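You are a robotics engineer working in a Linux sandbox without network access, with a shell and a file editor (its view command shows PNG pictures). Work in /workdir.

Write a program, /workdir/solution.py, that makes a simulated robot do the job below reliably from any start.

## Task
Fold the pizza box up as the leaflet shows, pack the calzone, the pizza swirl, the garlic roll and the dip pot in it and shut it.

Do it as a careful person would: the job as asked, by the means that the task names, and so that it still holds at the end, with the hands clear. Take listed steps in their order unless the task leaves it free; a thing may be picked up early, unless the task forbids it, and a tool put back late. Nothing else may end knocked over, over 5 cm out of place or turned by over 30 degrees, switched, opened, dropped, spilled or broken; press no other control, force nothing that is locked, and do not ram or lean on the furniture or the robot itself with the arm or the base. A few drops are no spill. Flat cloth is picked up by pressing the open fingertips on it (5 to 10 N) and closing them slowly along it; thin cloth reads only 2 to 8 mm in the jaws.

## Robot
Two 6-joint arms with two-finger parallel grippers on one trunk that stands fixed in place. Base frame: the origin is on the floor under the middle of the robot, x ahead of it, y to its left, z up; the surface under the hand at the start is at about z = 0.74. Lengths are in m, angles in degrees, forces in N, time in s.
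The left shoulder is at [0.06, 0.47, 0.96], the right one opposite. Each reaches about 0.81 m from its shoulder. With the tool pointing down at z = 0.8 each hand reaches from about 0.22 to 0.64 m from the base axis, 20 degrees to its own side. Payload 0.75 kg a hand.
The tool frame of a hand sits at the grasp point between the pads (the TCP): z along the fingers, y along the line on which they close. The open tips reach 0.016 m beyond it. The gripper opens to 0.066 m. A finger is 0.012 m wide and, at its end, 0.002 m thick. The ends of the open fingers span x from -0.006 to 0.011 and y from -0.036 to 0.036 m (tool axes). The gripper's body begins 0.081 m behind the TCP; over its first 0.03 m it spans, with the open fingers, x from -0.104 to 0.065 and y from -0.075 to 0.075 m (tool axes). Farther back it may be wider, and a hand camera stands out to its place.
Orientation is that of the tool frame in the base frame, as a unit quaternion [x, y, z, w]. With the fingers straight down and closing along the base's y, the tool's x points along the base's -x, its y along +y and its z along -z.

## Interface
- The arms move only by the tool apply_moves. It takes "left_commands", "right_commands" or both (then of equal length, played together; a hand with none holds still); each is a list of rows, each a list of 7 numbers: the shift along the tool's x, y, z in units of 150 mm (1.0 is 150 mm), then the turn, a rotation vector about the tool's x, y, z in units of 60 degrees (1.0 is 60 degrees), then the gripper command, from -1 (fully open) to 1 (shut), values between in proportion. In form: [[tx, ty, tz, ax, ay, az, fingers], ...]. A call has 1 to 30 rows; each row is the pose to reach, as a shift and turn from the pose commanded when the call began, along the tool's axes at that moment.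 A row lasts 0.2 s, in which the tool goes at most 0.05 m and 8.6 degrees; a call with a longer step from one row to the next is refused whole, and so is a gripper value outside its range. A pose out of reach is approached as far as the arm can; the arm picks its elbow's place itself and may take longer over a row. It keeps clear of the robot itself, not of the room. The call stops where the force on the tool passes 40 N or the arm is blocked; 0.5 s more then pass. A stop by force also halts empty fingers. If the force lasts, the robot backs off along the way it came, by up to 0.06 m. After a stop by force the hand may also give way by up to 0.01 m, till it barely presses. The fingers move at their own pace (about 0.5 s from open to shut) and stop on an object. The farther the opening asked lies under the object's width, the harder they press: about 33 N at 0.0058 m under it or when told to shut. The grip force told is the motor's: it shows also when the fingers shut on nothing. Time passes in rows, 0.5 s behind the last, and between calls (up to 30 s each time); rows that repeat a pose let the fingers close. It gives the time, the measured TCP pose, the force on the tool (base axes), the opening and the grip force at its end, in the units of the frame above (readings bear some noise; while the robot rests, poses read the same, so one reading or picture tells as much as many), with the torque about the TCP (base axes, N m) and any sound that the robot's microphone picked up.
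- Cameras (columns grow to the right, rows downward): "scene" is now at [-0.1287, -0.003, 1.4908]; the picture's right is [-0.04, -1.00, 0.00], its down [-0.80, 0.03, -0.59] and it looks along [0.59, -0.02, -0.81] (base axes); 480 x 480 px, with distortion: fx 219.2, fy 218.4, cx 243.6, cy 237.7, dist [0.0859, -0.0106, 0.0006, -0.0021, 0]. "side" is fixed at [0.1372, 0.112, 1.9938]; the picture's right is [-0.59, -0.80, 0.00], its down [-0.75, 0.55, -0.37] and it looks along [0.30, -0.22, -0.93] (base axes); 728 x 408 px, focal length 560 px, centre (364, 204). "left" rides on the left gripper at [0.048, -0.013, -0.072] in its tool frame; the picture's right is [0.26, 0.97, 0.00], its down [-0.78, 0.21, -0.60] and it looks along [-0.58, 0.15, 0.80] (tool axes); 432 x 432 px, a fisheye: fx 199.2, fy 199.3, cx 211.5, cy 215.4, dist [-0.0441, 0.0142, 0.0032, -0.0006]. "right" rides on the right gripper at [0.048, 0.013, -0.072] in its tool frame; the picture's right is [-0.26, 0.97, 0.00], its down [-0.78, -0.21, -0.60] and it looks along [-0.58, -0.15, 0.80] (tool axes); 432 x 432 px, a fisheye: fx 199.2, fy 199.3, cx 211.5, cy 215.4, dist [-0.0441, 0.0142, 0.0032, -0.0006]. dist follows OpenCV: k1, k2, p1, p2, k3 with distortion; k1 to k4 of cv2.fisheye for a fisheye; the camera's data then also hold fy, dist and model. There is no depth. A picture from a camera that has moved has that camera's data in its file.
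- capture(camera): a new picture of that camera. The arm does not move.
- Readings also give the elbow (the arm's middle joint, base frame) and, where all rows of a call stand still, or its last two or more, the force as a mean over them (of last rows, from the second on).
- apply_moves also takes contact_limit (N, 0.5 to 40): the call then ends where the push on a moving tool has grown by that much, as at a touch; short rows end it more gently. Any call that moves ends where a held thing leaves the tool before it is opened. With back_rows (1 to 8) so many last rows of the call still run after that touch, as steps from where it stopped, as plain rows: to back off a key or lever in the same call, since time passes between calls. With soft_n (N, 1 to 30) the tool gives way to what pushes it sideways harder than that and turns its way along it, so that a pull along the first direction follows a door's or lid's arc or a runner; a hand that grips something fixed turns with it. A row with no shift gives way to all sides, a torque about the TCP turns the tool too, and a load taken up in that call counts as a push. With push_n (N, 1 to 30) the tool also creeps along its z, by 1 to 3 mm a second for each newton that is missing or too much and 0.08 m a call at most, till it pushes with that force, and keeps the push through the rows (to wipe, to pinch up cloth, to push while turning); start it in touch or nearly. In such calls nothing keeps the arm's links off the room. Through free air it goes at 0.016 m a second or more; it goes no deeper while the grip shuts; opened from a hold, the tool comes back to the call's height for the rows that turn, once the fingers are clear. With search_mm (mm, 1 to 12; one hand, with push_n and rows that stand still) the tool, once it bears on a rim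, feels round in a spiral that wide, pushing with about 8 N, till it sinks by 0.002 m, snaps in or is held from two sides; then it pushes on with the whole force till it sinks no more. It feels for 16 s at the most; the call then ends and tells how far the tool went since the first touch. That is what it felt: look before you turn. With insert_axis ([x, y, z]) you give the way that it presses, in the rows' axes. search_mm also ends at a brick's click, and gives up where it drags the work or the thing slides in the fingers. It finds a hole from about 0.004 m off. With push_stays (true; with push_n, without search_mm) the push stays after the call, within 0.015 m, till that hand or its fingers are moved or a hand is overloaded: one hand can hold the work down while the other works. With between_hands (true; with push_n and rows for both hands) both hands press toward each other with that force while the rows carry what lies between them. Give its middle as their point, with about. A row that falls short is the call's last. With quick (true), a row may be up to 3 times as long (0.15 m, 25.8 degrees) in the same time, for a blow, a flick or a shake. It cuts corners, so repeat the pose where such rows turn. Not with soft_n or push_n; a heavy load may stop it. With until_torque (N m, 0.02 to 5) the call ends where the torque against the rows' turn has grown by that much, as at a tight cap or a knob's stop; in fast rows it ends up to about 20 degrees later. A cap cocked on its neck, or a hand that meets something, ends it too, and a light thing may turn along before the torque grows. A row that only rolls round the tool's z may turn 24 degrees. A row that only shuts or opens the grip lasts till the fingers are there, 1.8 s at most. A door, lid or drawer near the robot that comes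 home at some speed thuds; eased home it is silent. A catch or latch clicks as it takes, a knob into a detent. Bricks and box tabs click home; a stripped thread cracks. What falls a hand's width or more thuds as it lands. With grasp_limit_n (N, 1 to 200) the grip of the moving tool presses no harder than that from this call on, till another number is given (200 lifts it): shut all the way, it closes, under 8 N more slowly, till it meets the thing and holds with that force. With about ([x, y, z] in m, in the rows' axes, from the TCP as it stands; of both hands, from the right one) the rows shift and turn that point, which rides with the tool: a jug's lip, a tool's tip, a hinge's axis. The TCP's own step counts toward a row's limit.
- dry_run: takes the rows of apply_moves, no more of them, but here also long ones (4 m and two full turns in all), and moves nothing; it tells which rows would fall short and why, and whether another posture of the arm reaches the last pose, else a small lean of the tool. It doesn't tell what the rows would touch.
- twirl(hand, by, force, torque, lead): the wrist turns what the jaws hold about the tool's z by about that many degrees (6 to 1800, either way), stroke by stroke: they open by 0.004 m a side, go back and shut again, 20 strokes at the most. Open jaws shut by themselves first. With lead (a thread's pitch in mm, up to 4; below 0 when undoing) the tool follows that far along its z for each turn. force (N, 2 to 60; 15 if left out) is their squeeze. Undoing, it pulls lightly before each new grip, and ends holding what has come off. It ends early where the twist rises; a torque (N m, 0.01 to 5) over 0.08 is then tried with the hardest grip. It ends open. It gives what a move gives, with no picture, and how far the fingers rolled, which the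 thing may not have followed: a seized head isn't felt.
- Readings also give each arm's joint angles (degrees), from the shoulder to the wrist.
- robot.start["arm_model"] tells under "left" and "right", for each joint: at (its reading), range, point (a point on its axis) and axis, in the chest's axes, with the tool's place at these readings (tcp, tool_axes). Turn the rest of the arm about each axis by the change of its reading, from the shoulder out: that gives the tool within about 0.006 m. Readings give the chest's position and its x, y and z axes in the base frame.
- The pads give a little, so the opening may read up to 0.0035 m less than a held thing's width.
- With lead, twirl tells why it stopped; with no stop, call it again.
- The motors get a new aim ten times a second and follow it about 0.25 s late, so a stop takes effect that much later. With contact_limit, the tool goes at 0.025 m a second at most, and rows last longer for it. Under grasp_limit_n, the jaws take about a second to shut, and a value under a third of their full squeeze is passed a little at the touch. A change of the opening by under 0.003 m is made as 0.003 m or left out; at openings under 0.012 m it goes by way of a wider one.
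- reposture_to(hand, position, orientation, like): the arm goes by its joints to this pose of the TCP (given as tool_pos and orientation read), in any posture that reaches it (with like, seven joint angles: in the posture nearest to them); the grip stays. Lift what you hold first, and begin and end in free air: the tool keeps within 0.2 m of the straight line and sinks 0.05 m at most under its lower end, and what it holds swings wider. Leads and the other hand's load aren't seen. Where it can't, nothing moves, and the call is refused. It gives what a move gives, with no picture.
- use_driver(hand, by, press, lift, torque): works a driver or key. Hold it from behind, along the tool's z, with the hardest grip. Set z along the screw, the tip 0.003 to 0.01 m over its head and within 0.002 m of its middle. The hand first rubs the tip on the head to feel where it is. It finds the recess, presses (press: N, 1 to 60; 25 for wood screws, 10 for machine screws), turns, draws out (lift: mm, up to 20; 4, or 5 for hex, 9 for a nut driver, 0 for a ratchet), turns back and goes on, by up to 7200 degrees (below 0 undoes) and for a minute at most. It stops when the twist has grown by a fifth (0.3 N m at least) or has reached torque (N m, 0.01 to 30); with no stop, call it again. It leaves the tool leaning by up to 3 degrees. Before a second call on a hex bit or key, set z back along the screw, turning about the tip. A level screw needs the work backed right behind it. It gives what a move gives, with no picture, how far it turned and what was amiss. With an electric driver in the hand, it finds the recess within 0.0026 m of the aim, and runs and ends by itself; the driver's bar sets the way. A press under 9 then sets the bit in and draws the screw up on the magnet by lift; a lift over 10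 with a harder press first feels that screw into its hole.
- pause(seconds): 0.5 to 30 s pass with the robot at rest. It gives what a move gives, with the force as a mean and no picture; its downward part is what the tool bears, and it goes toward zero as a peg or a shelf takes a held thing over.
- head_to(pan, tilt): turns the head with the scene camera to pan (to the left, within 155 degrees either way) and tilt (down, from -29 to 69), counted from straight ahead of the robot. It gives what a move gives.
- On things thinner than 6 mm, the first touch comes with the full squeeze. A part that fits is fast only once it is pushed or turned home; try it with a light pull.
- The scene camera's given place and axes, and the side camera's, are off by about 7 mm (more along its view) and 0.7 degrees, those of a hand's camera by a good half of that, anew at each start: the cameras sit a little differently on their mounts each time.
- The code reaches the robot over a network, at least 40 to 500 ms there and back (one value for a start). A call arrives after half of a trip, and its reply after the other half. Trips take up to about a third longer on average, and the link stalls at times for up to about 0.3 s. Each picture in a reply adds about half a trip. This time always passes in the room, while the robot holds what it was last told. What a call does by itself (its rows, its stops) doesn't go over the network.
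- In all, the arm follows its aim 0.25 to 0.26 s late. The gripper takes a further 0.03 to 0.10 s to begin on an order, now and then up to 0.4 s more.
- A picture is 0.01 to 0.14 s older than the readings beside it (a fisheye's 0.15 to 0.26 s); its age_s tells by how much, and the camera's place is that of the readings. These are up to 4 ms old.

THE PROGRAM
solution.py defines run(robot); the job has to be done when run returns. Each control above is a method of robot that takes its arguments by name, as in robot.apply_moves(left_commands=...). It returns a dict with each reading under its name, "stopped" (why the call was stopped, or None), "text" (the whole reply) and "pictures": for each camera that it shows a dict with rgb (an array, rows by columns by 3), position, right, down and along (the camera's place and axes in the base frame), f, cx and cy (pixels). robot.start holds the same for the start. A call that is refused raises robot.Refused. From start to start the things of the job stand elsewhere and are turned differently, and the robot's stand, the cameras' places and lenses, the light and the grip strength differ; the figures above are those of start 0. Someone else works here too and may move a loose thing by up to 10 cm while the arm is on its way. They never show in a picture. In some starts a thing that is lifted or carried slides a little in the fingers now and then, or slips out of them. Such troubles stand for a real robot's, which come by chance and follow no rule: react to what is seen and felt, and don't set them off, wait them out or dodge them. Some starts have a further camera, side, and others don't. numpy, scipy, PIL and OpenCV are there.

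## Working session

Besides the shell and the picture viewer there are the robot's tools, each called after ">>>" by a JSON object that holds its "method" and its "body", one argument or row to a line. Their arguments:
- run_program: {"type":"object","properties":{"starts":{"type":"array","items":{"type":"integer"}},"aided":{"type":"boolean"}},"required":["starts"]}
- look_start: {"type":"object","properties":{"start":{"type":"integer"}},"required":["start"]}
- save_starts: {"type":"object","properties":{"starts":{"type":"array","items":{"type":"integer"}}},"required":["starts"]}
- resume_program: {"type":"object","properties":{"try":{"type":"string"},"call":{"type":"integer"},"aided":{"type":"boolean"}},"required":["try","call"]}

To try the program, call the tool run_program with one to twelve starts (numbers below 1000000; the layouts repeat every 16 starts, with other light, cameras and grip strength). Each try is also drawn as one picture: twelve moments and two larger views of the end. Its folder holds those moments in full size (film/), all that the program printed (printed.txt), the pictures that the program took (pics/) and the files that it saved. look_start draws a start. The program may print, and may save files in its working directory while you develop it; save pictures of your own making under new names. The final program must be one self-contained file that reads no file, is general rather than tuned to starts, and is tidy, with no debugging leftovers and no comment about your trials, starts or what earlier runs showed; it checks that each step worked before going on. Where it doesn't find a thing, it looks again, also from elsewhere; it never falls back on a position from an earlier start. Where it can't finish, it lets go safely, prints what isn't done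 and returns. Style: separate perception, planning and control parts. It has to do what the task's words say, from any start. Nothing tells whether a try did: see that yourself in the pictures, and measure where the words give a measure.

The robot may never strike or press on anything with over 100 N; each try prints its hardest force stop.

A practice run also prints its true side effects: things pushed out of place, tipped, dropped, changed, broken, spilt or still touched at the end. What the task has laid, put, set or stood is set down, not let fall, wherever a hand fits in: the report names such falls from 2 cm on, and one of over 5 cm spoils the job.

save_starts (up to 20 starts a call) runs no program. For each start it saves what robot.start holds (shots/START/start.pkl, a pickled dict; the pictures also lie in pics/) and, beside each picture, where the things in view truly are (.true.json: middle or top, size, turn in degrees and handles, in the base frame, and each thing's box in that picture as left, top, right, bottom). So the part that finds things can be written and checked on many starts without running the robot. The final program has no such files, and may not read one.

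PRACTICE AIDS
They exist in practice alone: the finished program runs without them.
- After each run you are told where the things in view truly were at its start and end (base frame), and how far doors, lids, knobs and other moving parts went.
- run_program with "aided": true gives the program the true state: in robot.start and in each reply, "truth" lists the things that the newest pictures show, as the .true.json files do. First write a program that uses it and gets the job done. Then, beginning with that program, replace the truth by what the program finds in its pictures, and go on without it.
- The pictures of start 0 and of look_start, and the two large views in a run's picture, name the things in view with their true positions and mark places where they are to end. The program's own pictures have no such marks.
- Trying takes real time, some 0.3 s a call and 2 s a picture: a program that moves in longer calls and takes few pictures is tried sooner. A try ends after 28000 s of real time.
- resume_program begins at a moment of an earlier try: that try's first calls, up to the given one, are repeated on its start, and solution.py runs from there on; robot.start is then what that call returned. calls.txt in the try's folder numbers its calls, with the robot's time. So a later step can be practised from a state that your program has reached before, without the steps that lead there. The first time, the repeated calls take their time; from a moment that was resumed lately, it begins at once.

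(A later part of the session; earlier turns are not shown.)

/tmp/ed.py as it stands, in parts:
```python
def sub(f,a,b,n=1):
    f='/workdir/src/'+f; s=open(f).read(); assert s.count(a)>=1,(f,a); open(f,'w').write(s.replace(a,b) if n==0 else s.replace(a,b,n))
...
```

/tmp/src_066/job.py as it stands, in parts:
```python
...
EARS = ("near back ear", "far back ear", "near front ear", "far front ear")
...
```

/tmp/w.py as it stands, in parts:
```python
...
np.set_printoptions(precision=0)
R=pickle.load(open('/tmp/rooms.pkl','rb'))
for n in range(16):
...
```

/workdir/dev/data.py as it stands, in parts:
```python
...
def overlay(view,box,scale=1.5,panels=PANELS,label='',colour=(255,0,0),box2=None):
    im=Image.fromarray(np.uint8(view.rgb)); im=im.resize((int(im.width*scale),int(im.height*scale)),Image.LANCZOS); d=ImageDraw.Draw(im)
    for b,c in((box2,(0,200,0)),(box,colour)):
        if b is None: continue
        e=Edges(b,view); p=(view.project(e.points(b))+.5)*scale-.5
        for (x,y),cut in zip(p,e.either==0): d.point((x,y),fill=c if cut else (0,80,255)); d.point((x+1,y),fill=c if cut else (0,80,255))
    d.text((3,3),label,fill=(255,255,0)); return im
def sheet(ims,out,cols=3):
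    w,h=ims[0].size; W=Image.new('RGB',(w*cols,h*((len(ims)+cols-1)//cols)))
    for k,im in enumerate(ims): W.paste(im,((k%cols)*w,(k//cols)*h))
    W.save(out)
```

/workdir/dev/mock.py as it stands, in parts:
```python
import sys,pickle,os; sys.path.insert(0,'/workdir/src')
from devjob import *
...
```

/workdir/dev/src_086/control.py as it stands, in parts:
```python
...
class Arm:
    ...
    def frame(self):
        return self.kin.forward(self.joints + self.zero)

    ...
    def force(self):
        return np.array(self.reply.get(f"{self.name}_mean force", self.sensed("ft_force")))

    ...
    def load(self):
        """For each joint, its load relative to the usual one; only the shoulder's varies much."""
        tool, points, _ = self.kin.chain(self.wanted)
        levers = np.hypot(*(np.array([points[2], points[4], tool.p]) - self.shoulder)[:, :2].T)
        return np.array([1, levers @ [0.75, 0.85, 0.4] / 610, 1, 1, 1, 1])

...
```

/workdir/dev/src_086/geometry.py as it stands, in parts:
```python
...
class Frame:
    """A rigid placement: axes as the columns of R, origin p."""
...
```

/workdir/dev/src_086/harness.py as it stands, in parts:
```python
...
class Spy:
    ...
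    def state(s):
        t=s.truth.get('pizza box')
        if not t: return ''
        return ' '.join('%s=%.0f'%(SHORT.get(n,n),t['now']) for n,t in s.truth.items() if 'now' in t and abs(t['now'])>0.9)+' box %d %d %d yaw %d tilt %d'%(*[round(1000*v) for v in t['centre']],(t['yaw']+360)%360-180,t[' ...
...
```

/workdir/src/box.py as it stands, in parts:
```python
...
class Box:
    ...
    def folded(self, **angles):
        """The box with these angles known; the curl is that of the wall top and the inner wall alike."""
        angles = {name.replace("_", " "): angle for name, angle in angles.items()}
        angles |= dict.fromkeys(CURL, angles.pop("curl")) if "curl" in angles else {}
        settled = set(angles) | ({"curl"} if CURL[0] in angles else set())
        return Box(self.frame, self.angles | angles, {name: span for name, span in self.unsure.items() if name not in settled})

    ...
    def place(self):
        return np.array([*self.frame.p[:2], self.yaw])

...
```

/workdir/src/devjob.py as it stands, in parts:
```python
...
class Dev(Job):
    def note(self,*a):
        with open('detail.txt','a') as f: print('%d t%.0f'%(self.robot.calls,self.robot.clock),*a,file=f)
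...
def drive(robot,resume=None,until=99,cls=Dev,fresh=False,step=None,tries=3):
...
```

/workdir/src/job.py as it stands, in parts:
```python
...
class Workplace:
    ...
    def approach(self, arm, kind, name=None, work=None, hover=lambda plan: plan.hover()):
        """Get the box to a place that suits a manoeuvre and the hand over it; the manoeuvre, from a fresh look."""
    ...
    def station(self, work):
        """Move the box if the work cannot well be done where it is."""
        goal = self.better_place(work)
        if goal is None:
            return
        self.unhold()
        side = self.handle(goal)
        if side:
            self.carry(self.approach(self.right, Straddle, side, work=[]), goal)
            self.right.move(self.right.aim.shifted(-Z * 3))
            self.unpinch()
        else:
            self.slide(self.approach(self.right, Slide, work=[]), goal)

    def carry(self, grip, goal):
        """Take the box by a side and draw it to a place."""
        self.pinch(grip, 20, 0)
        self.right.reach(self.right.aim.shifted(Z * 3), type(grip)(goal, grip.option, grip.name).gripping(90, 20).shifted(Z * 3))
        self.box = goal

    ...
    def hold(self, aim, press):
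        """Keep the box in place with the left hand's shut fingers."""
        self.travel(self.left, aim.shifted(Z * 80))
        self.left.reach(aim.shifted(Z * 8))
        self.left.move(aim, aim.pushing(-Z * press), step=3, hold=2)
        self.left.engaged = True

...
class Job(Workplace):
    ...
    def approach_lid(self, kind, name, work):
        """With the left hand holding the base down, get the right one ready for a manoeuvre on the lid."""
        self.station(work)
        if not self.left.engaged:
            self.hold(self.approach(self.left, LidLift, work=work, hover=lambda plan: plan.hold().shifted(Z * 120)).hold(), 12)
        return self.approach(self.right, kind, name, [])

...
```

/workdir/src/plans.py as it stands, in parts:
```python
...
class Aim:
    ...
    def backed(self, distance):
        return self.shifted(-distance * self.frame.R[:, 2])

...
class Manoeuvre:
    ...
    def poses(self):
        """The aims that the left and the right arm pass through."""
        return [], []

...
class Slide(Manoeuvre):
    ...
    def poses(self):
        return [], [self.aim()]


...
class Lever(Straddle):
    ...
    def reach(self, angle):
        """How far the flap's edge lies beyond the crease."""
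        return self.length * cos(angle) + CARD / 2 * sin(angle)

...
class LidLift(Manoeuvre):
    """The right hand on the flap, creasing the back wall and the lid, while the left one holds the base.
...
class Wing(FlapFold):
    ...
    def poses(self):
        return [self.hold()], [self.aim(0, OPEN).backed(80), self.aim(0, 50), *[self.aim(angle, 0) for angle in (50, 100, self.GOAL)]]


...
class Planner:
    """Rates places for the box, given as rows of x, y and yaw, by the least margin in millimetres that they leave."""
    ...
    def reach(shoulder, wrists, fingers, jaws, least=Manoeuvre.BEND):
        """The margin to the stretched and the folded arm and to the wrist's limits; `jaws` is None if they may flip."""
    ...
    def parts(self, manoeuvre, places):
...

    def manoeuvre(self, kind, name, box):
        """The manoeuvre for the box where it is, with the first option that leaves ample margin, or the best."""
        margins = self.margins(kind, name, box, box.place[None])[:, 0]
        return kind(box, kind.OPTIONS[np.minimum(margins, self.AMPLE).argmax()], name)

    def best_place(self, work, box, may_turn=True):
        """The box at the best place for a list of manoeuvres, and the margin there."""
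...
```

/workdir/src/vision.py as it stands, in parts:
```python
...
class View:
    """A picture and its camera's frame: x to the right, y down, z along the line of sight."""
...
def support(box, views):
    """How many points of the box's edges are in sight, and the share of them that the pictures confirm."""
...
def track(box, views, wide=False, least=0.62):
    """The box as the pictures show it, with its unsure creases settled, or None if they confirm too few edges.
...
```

```bash
cd /workdir; python - <<'E'
exec(open('/tmp/ed.py').read())
sub('plans.py','for angle in (50, 100, self.GOAL)]]','for angle in np.linspace(15, self.GOAL, 10)]]')
E
cat /tmp/w.py; cat > /tmp/w2.py <<'E'
import sys,pickle; sys.path.insert(0,'/workdir/src')
from devjob import *
R=pickle.load(open('/tmp/rooms.pkl','rb'))
sh=[np.array([60,470,960.]),np.array([60,-470,960.])]
for n in range(16):
    room,b=R[n][0],Box(R[n][1].frame,R[n][1].angles)
    b=b.folded(far_side=90,near_side=90,front_wall=90,wall_top=82,inner_wall=97,flap=55,**{e:88 for e in EARS})
    P=Planner(room,sh); g,m=P.best_place([(LidLift,None)],b)
    o=replace(b,frame=Frame(p=Z*TABLE)); pl=LidLift(o,0); parts=P.parts(pl,g.place[None])[:,0]
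    pl=LidLift(g,0); aims=pl.poses()[1]
    r=[P.reach(sh[1],a.backed(WRIST).frame.p,a.frame.R[:,2],a.frame.R[:,1]) for a in aims]
    print(n,g.place,'%.0f'%m,parts.round(),np.round(r))
E
python /tmp/w2.py; grep -n "KEYS = \[(0, 0, 70" -B8 -A28 dev/src_086/plans.py | head -60
```

```text
import sys; sys.path.insert(0,'/workdir/dev')
from data import *
np.set_printoptions(precision=0)
R=pickle.load(open('/tmp/rooms.pkl','rb'))
for n in range(16):
    room,box=R[n]; P=Planner(room,[np.array([60,470,960.]),np.array([60,-470,960.])])
    box=Box(box.frame).folded(**{k:90 for k in SIDES+EARS+CURL+('front wall',)}); up=box.folded(back_wall=40,lid=14,flap=5).at([330,-170,0])
    out=[]
    for work,b in(([(LidLift,None)],box.folded(flap=60).at([330,-170,0])),([(Wing,'near wing')],up),([(Wing,'far wing')],up),([(Wing,'near wing'),(Wing,'far wing'),(FlapFold,None)],up)):
        g,m=P.best_place(work,b); out.append('%s %.0f'%(g.place,m))
    print(n,*out,[P.manoeuvre(Wing,w,g).option for w in('near wing','far wing')],sep=' | ')
0 [ 400. -140.   30.] 33 [33. 37. 37. 36. 38. 35.] [38. 67. 65. 53. 35. 71. 47. 35.]
1 [ 347. -160.    8.] 45 [ 58.  60.  52.  45. 109.  45.] [121. 135. 147. 102.  45. 130. 102. 115.]
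2 [ 347. -160.   10.] 46 [ 55.  60.  53.  46. 105.  48.] [126. 145. 147. 102.  48. 130. 103. 115.]
3 [ 347. -160.    0.] 34 [34. 67. 63. 40. 56. 36.] [ 76.  99. 147. 101.  36. 132.  99. 107.]
4 [ 340. -160.    6.] 46 [ 49.  48.  53.  47. 130.  46.] [109. 120. 147. 105.  46. 131. 101. 114.]
5 [ 347. -160.   10.] 46 [ 55.  50.  53.  46. 148.  48.] [126. 145. 147. 102.  48. 130. 103. 115.]
6 [ 373. -160.    8.] 32 [ 84.  32.  82.  33. 129.  32.] [126. 148. 145.  86.  32. 130. 102. 115.]
7 [ 340. -160.    6.] 45 [ 49.  45.  47.  47. 130.  46.] [109. 120. 147. 105.  46. 131. 101. 114.]
8 [ 340. -174.    0.] 30 [30. 61. 41. 31. 74. 51.] [ 74.  92. 147. 105.  51. 131.  97. 104.]
9 [ 340. -160.    6.] 46 [ 49.  55.  53.  47. 130.  46.] [109. 120. 147. 105.  46. 131. 101. 114.]
10 [ 326. -180.    6.] 35 [35. 35. 37. 35. 94. 69.] [102. 107. 147. 110.  69. 130. 103. 116.]
11 [ 340. -167.   12.] 42 [ 45.  44.  42.  43. 119.  59.] [127. 147. 147. 109.  59. 130. 104. 116.]
12 [ 346. -167.   16.] 39 [46. 44. 39. 40. 61. 62.] [128. 148. 146. 106.  62. 130. 105. 117.]
13 [ 347. -160.    2.] 38 [39. 67. 67. 42. 88. 38.] [ 89. 108. 147. 102.  38. 131. 100. 113.]
14 [ 400. -140.   30.] 35 [56. 37. 63. 36. 55. 35.] [38. 67. 65. 53. 35. 71. 47. 35.]
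15 [ 340. -167.    0.] 30 [30. 63. 37. 37. 59. 45.] [ 72.  93. 147. 103.  45. 132.  96. 102.]
321-    def poses(self):
322-        return [], [self.around(10), self.on_top()]
323-
324-
325-class LidLift(Manoeuvre):
326-    """The right hand on the flap, creasing the back wall, the lid and the flap, while the left one holds the base."""
327-
328-    DEPTH = 18.0
329:    KEYS = [(0, 0, 70), (30, 8, 50), (60, 8, 25), (91, 8, 5), (91, 38, -15), (88, 22, 0), (60, 16, 45), (35, 5, 129), (46, 15, 76)]
330-    DWELL = (KEYS[4], KEYS[7])
331-
332-    def aim(self, wall, lid, flap):
333-        return Straddle(self.box.folded(back_wall=wall, lid=lid), 0, "flap").gripping(flap, self.DEPTH)
334-
335-    def start(self):
336-        """The angles at which the flap is taken: it is pinched more upright than it stands where the table is near."""
337-        angles = self.box.angles
338-        return angles["back wall"], angles["lid"], max(angles["flap"], 75 - self.box.raised())
339-
340-    def hover(self):
341-        """Upright over the lid's end."""
342-        flat = Straddle(self.box.folded(back_wall=0, lid=0), 0, "flap")
343-        return flat.standing(70, 0, OPEN, 110).shifted(self.box.crease("flap").p - flat.crease.p)
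344-
345-    def hold(self):
346-        return Aim.tip_at(self.box.frame([-30, 20, CARD]), leaning(self.box, 38, -90), 0)
347-
348-    def poses(self):
349-        return [self.hold()], [self.aim(*key) for key in self.KEYS]
350-
351-
352-class Closing(Manoeuvre):
353-    """The right hand pushes the lid over and then backs the box; the left one tucks the flap in."""
354-
355-    TUCK = [(70, 80), (71, 92), (72, 102), (73, 112), (77, 112), (80, 110)]
356-
357-    def hold(self):
```

```bash
cd /workdir; python - <<'E'
exec(open('/tmp/ed.py').read())
sub('job.py','self.hold(self.approach(self.left, LidLift, work=work, hover','self.hold(self.approach(self.left, kind, name, work, hover')
E
(python dev/mock.py 0 1 6 > /tmp/m1.txt 2>&1 & python dev/mock.py 7 9 14 > /tmp/m2.txt 2>&1; wait); cat /tmp/m1.txt /tmp/m2.txt | cut -c1-260; python /tmp/w.py
```

```text
0 calls 680 sim 1540 looks 79 moves Pr Ea Ea Se Li Wi Pa  cpu 14 
     RollO  2(p0 h0 b25);
1 calls 648 sim 1482 looks 77 moves Ea Ea Sc Wi Pa  cpu 13 
     RollO  7(p2 h2 b37);
6 FAIL pack the calzone the right arm cannot reach [471. -28. 789.] [ 373. -160.    8.] ['pack:651', 'approach:46', 'approach:147']
6 calls 504 sim 1240 looks 66 moves Pr Ea Ea Sc Li Pa  cpu 10 
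    
7 calls 627 sim 1433 looks 75 moves Ea Wi Pa  cpu 12 
     RollO  7(p2 h2 b37);
9 calls 666 sim 1506 looks 78 moves Ea Ea Sc Li Wi Pa  cpu 14 
    
14 calls 667 sim 1512 looks 78 moves Ea Ea Sc Li Wi Pa  cpu 13 
    
0 | [ 400. -140.   30.] 33 | [ 386. -147.    8.] 37 | [ 380. -140.   -2.] 34 | [ 400. -133.    2.] 29 | [180, 0]
1 | [ 340. -160.    6.] 46 | [ 347. -160.   12.] 44 | [ 366. -134.   -2.] 37 | [ 333. -180.   12.] 31 | [180, 180]
2 | [ 340. -160.    6.] 46 | [ 366. -147.   10.] 48 | [ 360. -134.   -2.] 39 | [ 333. -180.   12.] 31 | [180, 180]
3 | [ 333. -146.    4.] 34 | [ 366. -147.   10.] 48 | [ 380. -120.  -12.] 37 | [ 320. -173.   12.] 23 | [180, 180]
4 | [ 340. -160.    6.] 46 | [ 366. -147.   10.] 48 | [ 367. -134.   -2.] 45 | [ 333. -180.   12.] 31 | [180, 180]
5 | [ 340. -160.    6.] 46 | [ 347. -160.   12.] 44 | [ 353. -134.    0.] 37 | [ 406. -113.    2.] 37 | [180, 0]
6 | [ 373. -160.    8.] 32 | [ 393. -134.    8.] 45 | [ 387. -127.   -2.] 45 | [400. -87.   4.] 45 | [180, 0]
7 | [ 340. -160.    6.] 45 | [ 346. -160.   12.] 44 | [ 353. -147.   -2.] 37 | [ 406. -120.    2.] 36 | [180, 0]
8 | [ 340. -167.    0.] 30 | [ 333. -174.   12.] 36 | [ 334. -180.    2.] 30 | [ 327. -134.   10.] 13 | [180, 180]
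9 | [ 340. -160.    6.] 46 | [ 366. -147.   10.] 48 | [ 353. -134.    0.] 37 | [ 406. -113.    2.] 37 | [180, 0]
10 | [ 326. -180.    6.] 35 | [ 340. -173.   12.] 37 | [ 326. -180.    8.] 32 | [ 327. -180.   12.] 30 | [180, 180]
11 | [ 340. -167.   10.] 40 | [ 346. -167.   14.] 40 | [ 353. -147.   -2.] 37 | [ 333. -180.   12.] 31 | [180, 180]
12 | [ 333. -174.    8.] 38 | [ 347. -167.   16.] 39 | [ 353. -147.   -2.] 37 | [ 333. -180.   12.] 31 | [180, 180]
13 | [ 347. -160.    2.] 38 | [ 340. -167.   12.] 40 | [ 367. -140.   -8.] 36 | [ 327. -187.   10.] 24 | [180, 180]
14 | [ 400. -140.   30.] 35 | [ 393. -134.    8.] 45 | [ 386. -114.    0.] 48 | [400. -87.   4.] 45 | [180, 0]
15 | [ 340. -167.    0.] 30 | [ 340. -167.   12.] 37 | [ 327. -180.    6.] 31 | [ 320. -147.   12.] 20 | [180, 180]
```

```bash
cd /workdir; python - <<'E'
exec(open('/tmp/ed.py').read())
sub('plans.py','''    def manoeuvre(self, kind, name, box):
        """The manoeuvre for the box where it is, with the first option that leaves ample margin, or the best."""
        margins = self.margins(kind, name, box, box.place[None])[:, 0]
''','''    def manoeuvre(self, kind, name, box, goal=None):
        """The manoeuvre for the box where it is, with the first option that leaves ample margin there and at a goal, or the best."""
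        margins = self.margins(kind, name, box, np.array([box.place, (goal or box).place])).min(1)
''')
sub('job.py','''            self.carry(self.approach(self.right, Straddle, side, work=[]), goal)
''','''            self.approach(self.right, Straddle, side, work=[])
            self.carry(self.planner.manoeuvre(Straddle, side, self.box, goal), goal)
''')
E
python dev/mock.py 6 | cut -c1-260; cat > solution.py <<'E'
import sys; sys.path.insert(0,'/workdir/src')
from devjob import *
class X(Dev):
    def swing_lid(self,plan):
        super().swing_lid(plan); self.note('swung',self.robot.state())
    def unpinch(self):
        self.note('unpinch before',self.robot.state(),'w %.1f'%self.right.width); super().unpinch(); self.note('unpinch after',self.robot.state())
    def check_pinch(self):
        self.note('pinch',self.robot.state(),'w %.1f'%self.right.width,self.right.force.round()); super().check_pinch()
def run(robot): drive(robot,resume='085_start83/ck_8.pkl',until=12,cls=X,tries=1)
E
```

```text
6 calls 655 sim 1485 looks 77 moves Pr Ea Ea Sc Li Pa  cpu 12 
    
```

>>> {"method": "resume_program", "body": {
  "try": "085_start83",
  "call": 585,
  "aided": true
}}

```text
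start 83: the program ran to its end; ended at 1437 s after 146 calls; force stops 1, the hardest at 40 N; side effects: pizza box is still touched; picture: runs/087_start83/film.png
truly, at the start (base frame, m): pizza box middle [0.374, -0.164, 0.741], turned 170.0 degrees; calzone middle [0.332, 0.126, 0.762], turned -81.0 degrees; pizza box inside top [0.374, -0.166, 0.743], turned 170.0 degrees; pizza swirl middle [0.412, 0.13, 0.76], turned -47.0 degrees; garlic roll middle [0.492, 0.135, 0.762], turned -87.0 degrees; dip pot middle [0.57, 0.139, 0.762], turned -77.0 degrees; pizza box right side middle [0.26, -0.144, 0.741], turned to 0.0 degrees (shut 90.0, open 0.0); pizza box front wall middle [0.395, -0.045, 0.741], turned to -0.0 degrees (shut 90.0, open 0.0); pizza box right front ear middle [0.281, -0.024, 0.741], turned to -0.0 degrees (shut 90.0, open 0.0); pizza box wall top middle [0.399, -0.018, 0.741], turned to -0.0 degrees (shut 90.0, open 0.0); pizza box inner wall middle [0.404, 0.009, 0.741], turned to 0.0 degrees (shut 90.0, open 0.0); pizza box back wall middle [0.353, -0.283, 0.741], turned to -0.0 degrees (shut 90.0, open 0.0); pizza box left side middle [0.488, -0.184, 0.741], turned to 0.0 degrees (shut 90.0, open 0.0); pizza box right back ear middle [0.24, -0.263, 0.741], turned to 0.0 degrees (shut 90.0, open 0.0); pizza box left front ear middle [0.509, -0.063, 0.741], turned to -0.0 degrees (shut 90.0, open 0.0); pizza box left back ear middle [0.467, -0.302, 0.741], turned to 0.0 degrees (shut 90.0, open 0.0)
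truly, at the end (base frame, m): pizza box middle [0.334, -0.151, 0.741], turned -176.0 degrees; calzone middle [0.332, 0.126, 0.762], turned -81.0 degrees; pizza box inside top [0.334, -0.152, 0.743], turned -176.0 degrees; pizza swirl middle [0.412, 0.13, 0.76], turned -47.0 degrees; garlic roll middle [0.492, 0.135, 0.762], turned -87.0 degrees; dip pot middle [0.57, 0.139, 0.762], turned -77.0 degrees; pizza box inner wall middle [0.329, -0.061, 0.767], turned to 98.6 degrees (shut 90.0, open 0.0); pizza box right side middle [0.243, -0.156, 0.766], turned to 89.1 degrees (shut 90.0, open 0.0); pizza box front wall middle [0.328, -0.054, 0.766], turned to 89.5 degrees (shut 90.0, open 0.0); pizza box right front ear middle [0.266, -0.061, 0.766], turned to 89.6 degrees (shut 90.0, open 0.0); pizza box wall top middle [0.328, -0.057, 0.79], turned to 80.4 degrees (shut 90.0, open 0.0); pizza box left front ear middle [0.39, -0.053, 0.765], turned to 89.6 degrees (shut 90.0, open 0.0); pizza box left side middle [0.426, -0.145, 0.766], turned to 90.1 degrees (shut 90.0, open 0.0); pizza box lid flap middle [0.35, -0.398, 0.938], turned to -4.4 degrees (shut 90.0, open 0.0); pizza box right back ear middle [0.276, -0.248, 0.766], turned to 90.0 degrees (shut 90.0, open 0.0); pizza box back wall middle [0.342, -0.266, 0.756], turned to 36.2 degrees (shut 90.0, open 0.0)
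truly, parts that move: pizza box right side turns from 90 (shut) to 0 (open) degrees: 0 at the start, 0 to 149.1 on the way, 89.1 at the end; pizza box front wall turns from 90 (shut) to 0 (open) degrees: -0 at the start, -2.9 to 90.6 on the way, 89.5 at the end; pizza box right front ear turns from 90 (shut) to 0 (open) degrees: -0 at the start, -32.1 to 161.4 on the way, 89.6 at the end; pizza box wall top turns from 90 (shut) to 0 (open) degrees: -0 at the start, -0.1 to 98.1 on the way, 80.4 at the end; pizza box inner wall turns from 90 (shut) to 0 (open) degrees: 0 at the start, 0 to 109.8 on the way, 98.6 at the end; pizza box back wall turns from 90 (shut) to 0 (open) degrees: -0 at the start, -1.3 to 86.5 on the way, 36.2 at the end; pizza box left side turns from 90 (shut) to 0 (open) degrees: 0 at the start, 0 to 147.9 on the way, 90.1 at the end; pizza box right back ear turns from 90 (shut) to 0 (open) degrees: 0 at the start, -32.8 to 165.3 on the way, 90 at the end
Traceback (most recent call last):
  File "/workdir/src/devjob.py", line 62, in drive
    job.note(spy.state()); job.note('done',label); checkpoint(spy,(job,k+1),str(k+1))
                                                   ~~~~~~~~~~^^^^^^^^^^^^^^^^^^^^^^^^
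  File "/workdir/src/harness.py", line 37, in checkpoint
    P(open(f'ck_{name}.pkl','wb')).dump((spy.calls,spy.truth,job))
    ~~~~~~~~~~~~~~~~~~~~~~~~~~~~~~~~~~~^^^^^^^^^^^^^^^^^^^^^^^^^^^
_pickle.PicklingError: Can't pickle <class '<run_path>.X'>: import of module '<run_path>' failed

731 t1436 END raise the lid  | nS=89 FW=90 nFE=90 WT=80 IW=99 BW=36 fS=90 nBE=90 fFE=90 fBE=85 FL=-4 LID=20 box 334 -151 741 yaw 4 tilt 0
wall 137
```

```bash
cd /workdir; cat runs/087_start83/detail.txt | cut -c1-220; cat dev/log.py; cat dev/data.py
```

```text
589 t1182 look 1 at [ 361. -118.    3.] moved [-0.1  0.7  1.2] err [ 1.3 -2.8 -0.8] 
609 STOP stopped in row 1 (right hand): the force on the tool passed its limit at 40 N (the readings are from after the
611 t1215 lever from 589 FL 0>18>4 d 0 -2 0
617 t1229 look 2 at [ 361. -120.    3.] moved [-1.3  0.8  0.8] err [-0.4 -3.8 -0.5] FL 4(+5) 
620 t1233 look 1 at [ 361. -120.    3.] moved [0.4 3.8 0.5] err [ 1.1 -2.7 -0.8] 
647 t1275 lever from 620 FL 4>55>28 d 0 0 0
654 t1292 look 2 at [ 361. -120.    3.] moved [-1.1  2.7  0.8] err [-0.3 -4.1 -0.4] FL 28(+5) 
657 t1296 look 1 at [ 361. -120.    3.] moved [0.3 4.1 0.4] err [-0.1 -3.3 -0.4] 
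676 t1325 lever from 657 FL 28>114>60 d 0 5 0
682 t1339 look 2 at [ 361. -115.    3.] moved [0.1 8.3 0.4] err [-0.6 -4.  -0. ] FL 60(+8) 
682 t1339 station LidLift [ 360.4 -119.     3. ] -> [ 333. -146.    4.]
685 t1347 look 1 at [ 361.  -115.     3.1] moved [0.6 4.  0.2] err [-0.2 -0.7 -0.2] 
692 t1358 pinch nS=89 FW=90 nFE=90 WT=80 IW=99 fS=90 nBE=85 fFE=90 fBE=85 FL=60 box 361 -114 742 yaw 3 tilt 0 w 2.0 [13. 11. -0.]
696 t1363 unpinch before nS=89 FW=90 nFE=90 WT=80 IW=99 BW=-1 fS=90 nBE=85 fFE=90 fBE=85 FL=60 box 336 -149 743 yaw 5 tilt 1 w 2.0
698 t1367 unpinch after nS=89 FW=90 nFE=90 WT=80 IW=99 fS=90 nBE=85 fFE=90 fBE=85 FL=60 box 336 -149 742 yaw 5 tilt 0
702 t1377 look 1 at [ 336.  -149.     4.5] moved [ 3.  -3.   0.5] err [-0.5 -1.1 -0.3] 
710 t1388 look 1 at [ 336.  -149.     4.5] moved [0.5 1.1 0.3] err [ 0.4 -4.4 -0.2] 
717 t1400 pinch nS=89 FW=90 nFE=90 WT=80 IW=99 fS=90 nBE=85 fFE=90 fBE=85 FL=74 box 336 -149 741 yaw 5 tilt 0 w 2.0 [ 7. -2. -3.]
718 t1403 pinch nS=89 FW=90 nFE=90 WT=80 IW=99 fS=90 nBE=85 fFE=90 fBE=85 FL=50 LID=12 box 334 -150 741 yaw 4 tilt 0 w 2.0 [-0.  1. -8.]
719 t1405 pinch nS=89 FW=90 nFE=90 WT=80 IW=99 fS=90 nBE=87 fFE=90 fBE=85 FL=28 LID=11 box 334 -150 741 yaw 4 tilt 0 w 2.0 [-10.  -5.  -4.]
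720 t1408 pinch nS=89 FW=90 nFE=90 WT=80 IW=99 BW=86 fS=90 nBE=89 fFE=90 fBE=85 FL=8 LID=11 box 334 -150 741 yaw 4 tilt 0 w 2.0 [-7. -8.  0.]
721 t1411 pinch nS=89 FW=90 nFE=90 WT=80 IW=99 BW=86 fS=90 nBE=90 fFE=90 fBE=85 FL=-13 LID=44 box 334 -150 741 yaw 4 tilt 0 w 2.0 [ -6. -12.   0.]
723 t1424 pinch nS=89 FW=90 nFE=90 WT=80 IW=99 BW=86 fS=90 nBE=90 fFE=90 fBE=85 FL=-40 LID=34 box 335 -150 741 yaw 4 tilt 0 w 2.0 [7. 6. 2.]
724 t1427 pinch nS=89 FW=90 nFE=90 WT=80 IW=99 BW=86 fS=90 nBE=90 fFE=90 fBE=85 FL=-35 LID=24 box 334 -150 741 yaw 4 tilt 0 w 2.0 [2. 0. 3.]
725 t1429 pinch nS=89 FW=90 nFE=90 WT=80 IW=99 BW=86 fS=90 nBE=90 fFE=90 fBE=85 FL=-5 LID=21 box 334 -150 741 yaw 4 tilt 0 w 2.0 [-7.  2. -1.]
725 t1429 unpinch before nS=89 FW=90 nFE=90 WT=80 IW=99 BW=86 fS=90 nBE=90 fFE=90 fBE=85 FL=-5 LID=21 box 334 -150 741 yaw 4 tilt 0 w 2.0
727 t1433 unpinch after nS=89 FW=90 nFE=90 WT=80 IW=99 BW=36 fS=90 nBE=90 fFE=90 fBE=85 FL=-4 LID=20 box 334 -150 741 yaw 4 tilt 0
727 t1433 swung nS=89 FW=90 nFE=90 WT=80 IW=99 BW=36 fS=90 nBE=90 fFE=90 fBE=85 FL=-4 LID=20 box 334 -150 741 yaw 4 tilt 0
731 t1436 look 2 at [ 334.  -151.     3.5] moved [-2.4  2.4 -0.8] err [-0.3 -3.   0.1] BW 36(+0) LID 20(+0) FL -4(+3) 
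731 t1436 nS=89 FW=90 nFE=90 WT=80 IW=99 BW=36 fS=90 nBE=90 fFE=90 fBE=85 FL=-4 LID=20 box 334 -151 741 yaw 4 tilt 0
731 t1436 done raise the lid
import sys,pickle; sys.path.insert(0,'/workdir/src')
from harness import *
run,a,b=sys.argv[1],int(sys.argv[2]),int(sys.argv[3]); keys=sys.argv[4].split(',') if len(sys.argv)>4 else None
log=pickle.load(open(f'/workdir/runs/{run}/log.pkl','rb')); T={}; last={}; C={}
def rd(r,h): return Frame(Rotation.from_quat(r[h+'_orientation']).as_matrix(),1000*np.array(r[h+'_tool_pos']))
for c,n,k,r in log:
    for t in r.get('truth') or []: T[SHORT.get(t['name'].replace('pizza box ',''),t['name'])]=t
    for h in('left','right'):
        if h not in C: C[h]=rd(r,h)
        if h+'_commands' in k: w=np.array(k[h+'_commands'][-1]); C[h]=rd(r,h) if r.get('stopped') else C[h]@Frame(turn(60*w[3:6]),150*w[:3])
    if not a<=c<=b or n=='capture':continue
    h='left' if 'left_commands' in k else 'right' if 'right_commands' in k else None
    s=''
    if h:
        p=1000*np.array(r[h+'_tool_pos']); s='%s%d %d,%d,%d F%s w%.0f/%.0f'%(h[0],len(k[h+'_commands']),p[0],p[1],p[2]-740,','.join('%.0f'%v for v in r.get(h+'_mean force',r[h+'_ft_force'])),1000*r[h+'_grip_width'],r[h+'_finger_force'])
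        s+=' c%d,%d,%d'%tuple(np.round(C[h].p-p))
    else: s=n+str(k.get('seconds',''))
    cur={q:round(t['now']) for q,t in T.items() if 'now' in t and (not keys or q in keys)}; t=T['pizza box']; cur['box']='%d,%d,%d,y%d,t%d'%(*[round(1000*v) for v in t['centre']],(t['yaw']+360)%360-180,t['tilt'])
    print(c,s,*['%s=%s'%(q,v) for q,v in cur.items() if last.get(q,0)!=v],'STOP' if r.get('stopped') else ''); last=cur
import sys,pickle,glob; sys.path.insert(0,'/workdir/src')
from devjob import *
from PIL import Image, ImageDraw
def load(run,kind=None):
    out=[]
    with open(f'/workdir/runs/{run}/data.pkl','rb') as f:
        while True:
            try: out.append(pickle.load(f))
            except EOFError: break
    return [d for d in out if kind in(None,d[0])]
def overlay(view,box,scale=1.5,panels=PANELS,label='',colour=(255,0,0),box2=None):
    im=Image.fromarray(np.uint8(view.rgb)); im=im.resize((int(im.width*scale),int(im.height*scale)),Image.LANCZOS); d=ImageDraw.Draw(im)
    for b,c in((box2,(0,200,0)),(box,colour)):
        if b is None: continue
        e=Edges(b,view); p=(view.project(e.points(b))+.5)*scale-.5
        for (x,y),cut in zip(p,e.either==0): d.point((x,y),fill=c if cut else (0,80,255)); d.point((x+1,y),fill=c if cut else (0,80,255))
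    d.text((3,3),label,fill=(255,255,0)); return im
def sheet(ims,out,cols=3):
    w,h=ims[0].size; W=Image.new('RGB',(w*cols,h*((len(ims)+cols-1)//cols)))
    for k,im in enumerate(ims): W.paste(im,((k%cols)*w,(k//cols)*h))
    W.save(out)
```

```bash
cd /workdir; cat > src/expw.py <<'E'
from devjob import *
class Wd(Dev):
    def brief(self):
        self.robot.capture(camera='scene') if False else None
        return ' '.join(w for w in self.robot.state().split(' box ')[0].split() if w.split('=')[0] in('BW','LID','FL','nW','fW'))+' box '+self.robot.state().split(' box ')[1]
    def unpinch(self):
        self.note('unpinch before',self.brief(),'w %.1f'%self.right.width); super().unpinch(); self.note('unpinch after',self.brief())
    def check_pinch(self):
        self.note('pinch',self.brief(),'w %.1f'%self.right.width,self.right.force.round()); super().check_pinch()
E
cat > solution.py <<'E'
import sys; sys.path.insert(0,'/workdir/src')
from expw import *
def run(robot): drive(robot,resume='085_start83/ck_8.pkl',until=12,cls=Wd,tries=1)
E
```

```text
(no output)
```

>>> {"method": "resume_program", "body": {
  "try": "085_start83",
  "call": 585,
  "aided": true
}}

```text
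start 83: the program ran to its end; ended at 1610 s after 197 calls; force stops 0; side effects: none; picture: runs/088_start83/film.png
truly, at the start (base frame, m): pizza box middle [0.374, -0.164, 0.741], turned 170.0 degrees; calzone middle [0.332, 0.126, 0.762], turned -81.0 degrees; pizza box inside top [0.374, -0.166, 0.743], turned 170.0 degrees; pizza swirl middle [0.412, 0.13, 0.76], turned -47.0 degrees; garlic roll middle [0.492, 0.135, 0.762], turned -87.0 degrees; dip pot middle [0.57, 0.139, 0.762], turned -77.0 degrees; pizza box right side middle [0.26, -0.144, 0.741], turned to 0.0 degrees (shut 90.0, open 0.0); pizza box front wall middle [0.395, -0.045, 0.741], turned to -0.0 degrees (shut 90.0, open 0.0); pizza box right front ear middle [0.281, -0.024, 0.741], turned to -0.0 degrees (shut 90.0, open 0.0); pizza box wall top middle [0.399, -0.018, 0.741], turned to -0.0 degrees (shut 90.0, open 0.0); pizza box inner wall middle [0.404, 0.009, 0.741], turned to 0.0 degrees (shut 90.0, open 0.0); pizza box back wall middle [0.353, -0.283, 0.741], turned to -0.0 degrees (shut 90.0, open 0.0); pizza box left side middle [0.488, -0.184, 0.741], turned to 0.0 degrees (shut 90.0, open 0.0); pizza box right back ear middle [0.24, -0.263, 0.741], turned to 0.0 degrees (shut 90.0, open 0.0); pizza box left front ear middle [0.509, -0.063, 0.741], turned to -0.0 degrees (shut 90.0, open 0.0); pizza box left back ear middle [0.467, -0.302, 0.741], turned to 0.0 degrees (shut 90.0, open 0.0)
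truly, at the end (base frame, m): pizza box middle [0.325, -0.187, 0.741], turned -169.0 degrees; calzone middle [0.332, 0.126, 0.762], turned -81.0 degrees; pizza box inside top [0.326, -0.189, 0.743], turned -169.0 degrees; pizza swirl middle [0.412, 0.13, 0.76], turned -47.0 degrees; garlic roll middle [0.492, 0.135, 0.762], turned -87.0 degrees; dip pot middle [0.57, 0.139, 0.762], turned -77.0 degrees; pizza box wall top middle [0.307, -0.095, 0.79], turned to 80.5 degrees (shut 90.0, open 0.0); pizza box inner wall middle [0.307, -0.099, 0.767], turned to 98.5 degrees (shut 90.0, open 0.0); pizza box front wall middle [0.306, -0.092, 0.766], turned to 89.5 degrees (shut 90.0, open 0.0); pizza box right front ear middle [0.245, -0.108, 0.766], turned to 89.6 degrees (shut 90.0, open 0.0); pizza box right side middle [0.235, -0.205, 0.766], turned to 88.9 degrees (shut 90.0, open 0.0); pizza box lid flap middle [0.369, -0.404, 0.941], turned to 73.9 degrees (shut 90.0, open 0.0); pizza box left side middle [0.415, -0.169, 0.766], turned to 89.6 degrees (shut 90.0, open 0.0); pizza box right back ear middle [0.28, -0.29, 0.766], turned to 91.8 degrees (shut 90.0, open 0.0); pizza box back wall middle [0.348, -0.299, 0.758], turned to 42.3 degrees (shut 90.0, open 0.0); pizza box left back ear middle [0.407, -0.265, 0.766], turned to 91.7 degrees (shut 90.0, open 0.0)
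truly, parts that move: pizza box right side turns from 90 (shut) to 0 (open) degrees: 0 at the start, 0 to 89.2 on the way, 88.9 at the end; pizza box front wall turns from 90 (shut) to 0 (open) degrees: -0 at the start, -0 to 89.5 on the way, 89.5 at the end; pizza box right front ear turns from 90 (shut) to 0 (open) degrees: -0 at the start, -0 to 89.6 on the way, 89.6 at the end; pizza box wall top turns from 90 (shut) to 0 (open) degrees: -0 at the start, -0 to 80.5 on the way, 80.5 at the end; pizza box inner wall turns from 90 (shut) to 0 (open) degrees: 0 at the start, 0 to 98.7 on the way, 98.5 at the end; pizza box back wall turns from 90 (shut) to 0 (open) degrees: -0 at the start, -0.6 to 90.6 on the way, 42.3 at the end; pizza box left side turns from 90 (shut) to 0 (open) degrees: 0 at the start, 0 to 89.9 on the way, 89.6 at the end; pizza box right back ear turns from 90 (shut) to 0 (open) degrees: 0 at the start, 0 to 91.9 on the way, 91.8 at the end
782 t1610 END pack the calzone  | nS=89 FW=90 nFE=90 WT=80 IW=98 BW=42 fS=90 nBE=92 fFE=90 fBE=92 FL=74 LID=14 fW=85 nW=87 box 325 -187 741 yaw 11 tilt 0
wall 210
```

```bash
cd /workdir; sed -n '/done raise/,$p' runs/088_start83/detail.txt | cut -c1-200
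```

```text
700 t1385 done raise the lid
700 t1385 station Wing [ 332.9 -147.9    3.8] -> [ 327. -187.   12.]
705 t1401 look 1 at [ 333. -145.    4.] moved [0.1 2.9 0.2] err [-1.6 -1.3 -0.3] 
712 t1412 pinch BW=42 FL=-3 LID=16 box 333 -145 742 yaw 4 tilt 0 w 2.0 [11.  9. -0.]
716 t1417 unpinch before BW=41 FL=-3 LID=16 box 327 -185 743 yaw 12 tilt 1 w 2.0
718 t1421 unpinch after BW=41 FL=-3 LID=16 box 327 -186 741 yaw 12 tilt 0
722 t1432 look 1 at [ 327.  -186.    12.3] moved [0.  1.  0.3] err [-0.9 -0.5 -0.4] 
730 t1447 look 1 at [ 327.  -186.    12.3] moved [0.9 0.5 0.4] err [ 0.5 -3.7 -1.1] 
737 t1458 pinch BW=41 FL=-3 LID=17 box 327 -186 741 yaw 12 tilt 0 w 2.0 [-7.  0.  0.]
740 t1493 unpinch before BW=41 FL=-7 LID=15 fW=88 box 324 -187 741 yaw 11 tilt 0 w 2.0
742 t1496 unpinch after BW=42 FL=-7 LID=15 fW=85 box 324 -187 741 yaw 11 tilt 0
745 t1499 look 1 at [ 324. -187.   11.] moved [-3.5  2.7 -0.2] err [ 3.8 -4.  -0.4] BW 42(-3) LID 15(+5) fW 85(+1) 
745 t1499 nS=89 FW=90 nFE=90 WT=80 IW=99 BW=42 fS=90 nBE=92 fFE=90 fBE=92 FL=-7 LID=15 fW=85 box 324 -187 741 yaw 11 tilt 0
745 t1499 done turn in the far wing
748 t1507 look 1 at [ 324. -187.   11.] moved [-3.8  4.   0.4] err [-0.9 -4.5 -0.2] 
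753 t1515 pinch BW=42 FL=-7 LID=17 fW=85 nW=6 box 324 -187 741 yaw 11 tilt 0 w 2.0 [-1. -0.  3.]
756 t1550 unpinch before BW=42 FL=-7 LID=10 fW=85 nW=87 box 325 -188 741 yaw 11 tilt 0 w 2.0
758 t1553 unpinch after BW=42 FL=-7 LID=12 fW=85 nW=87 box 325 -188 741 yaw 11 tilt 0
761 t1556 look 1 at [ 325.  -188.    11.1] moved [1.9 3.5 0.2] err [-2.1 -3.4  0.1] BW 42(-2) LID 12(+4) nW 87(+1) 
761 t1556 nS=89 FW=90 nFE=90 WT=80 IW=98 BW=42 fS=90 nBE=92 fFE=90 fBE=92 FL=-7 LID=12 fW=85 nW=87 box 325 -188 741 yaw 11 tilt 0
761 t1556 done turn in the near wing
764 t1564 look 1 at [ 325.  -187.    11.1] moved [ 2.1  4.4 -0.1] err [-0.5 -5.7  0.4] 
771 t1577 pinch BW=37 FL=20 LID=18 fW=85 nW=87 box 325 -188 741 yaw 11 tilt 0 w 2.0 [ 8. -3.  2.]
772 t1580 pinch BW=37 FL=58 LID=19 fW=85 nW=87 box 325 -188 741 yaw 11 tilt 0 w 2.0 [-8. -5. -3.]
773 t1584 pinch BW=37 FL=124 LID=11 fW=85 nW=87 box 326 -187 741 yaw 12 tilt 0 w 2.4 [-7. -1.  1.]
775 t1597 pinch BW=37 FL=76 LID=14 fW=85 nW=87 box 326 -187 741 yaw 11 tilt 0 w 2.0 [ 0.  2. -6.]
775 t1597 unpinch before BW=37 FL=76 LID=14 fW=85 nW=87 box 326 -187 741 yaw 11 tilt 0 w 2.0
777 t1601 unpinch after BW=42 FL=74 LID=14 fW=85 nW=87 box 326 -187 741 yaw 11 tilt 0
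780 t1604 look 1 at [ 326.  -187.    11.5] moved [1.5 5.7 0.1] err [-0.4 -4.7  0.1] BW 42(-1) LID 14(+3) FL 74(-1) 
782 t1610 nS=89 FW=90 nFE=90 WT=80 IW=98 BW=42 fS=90 nBE=92 fFE=90 fBE=92 FL=74 LID=14 fW=85 nW=87 box 325 -187 741 yaw 11 tilt 0
782 t1610 done turn in the flap
```

```bash
cd /workdir; cat > /tmp/v.py <<'E'
import sys; sys.path.insert(0,'/workdir/dev')
from data import *
run=sys.argv[1]; calls=list(map(int,sys.argv[2:]))
ims=[]
for d in load(run,'look'):
    if d[1] in calls:
        for pic,fr in d[2]:
            v=View(pic,fr); found=track(d[3],[View(*x) for x in d[2]],False,0)
            ims.append(overlay(v,found,1.15 if pic['rgb'].shape[0]==432 else 1.035,label='%d %s'%(d[1],np.round(support(found,[v]),2))))
sheet(ims,'/tmp/m.png',3)
E
python /tmp/v.py 088_start83 730 745 748 761 764 780
```

```text
(no output)
```

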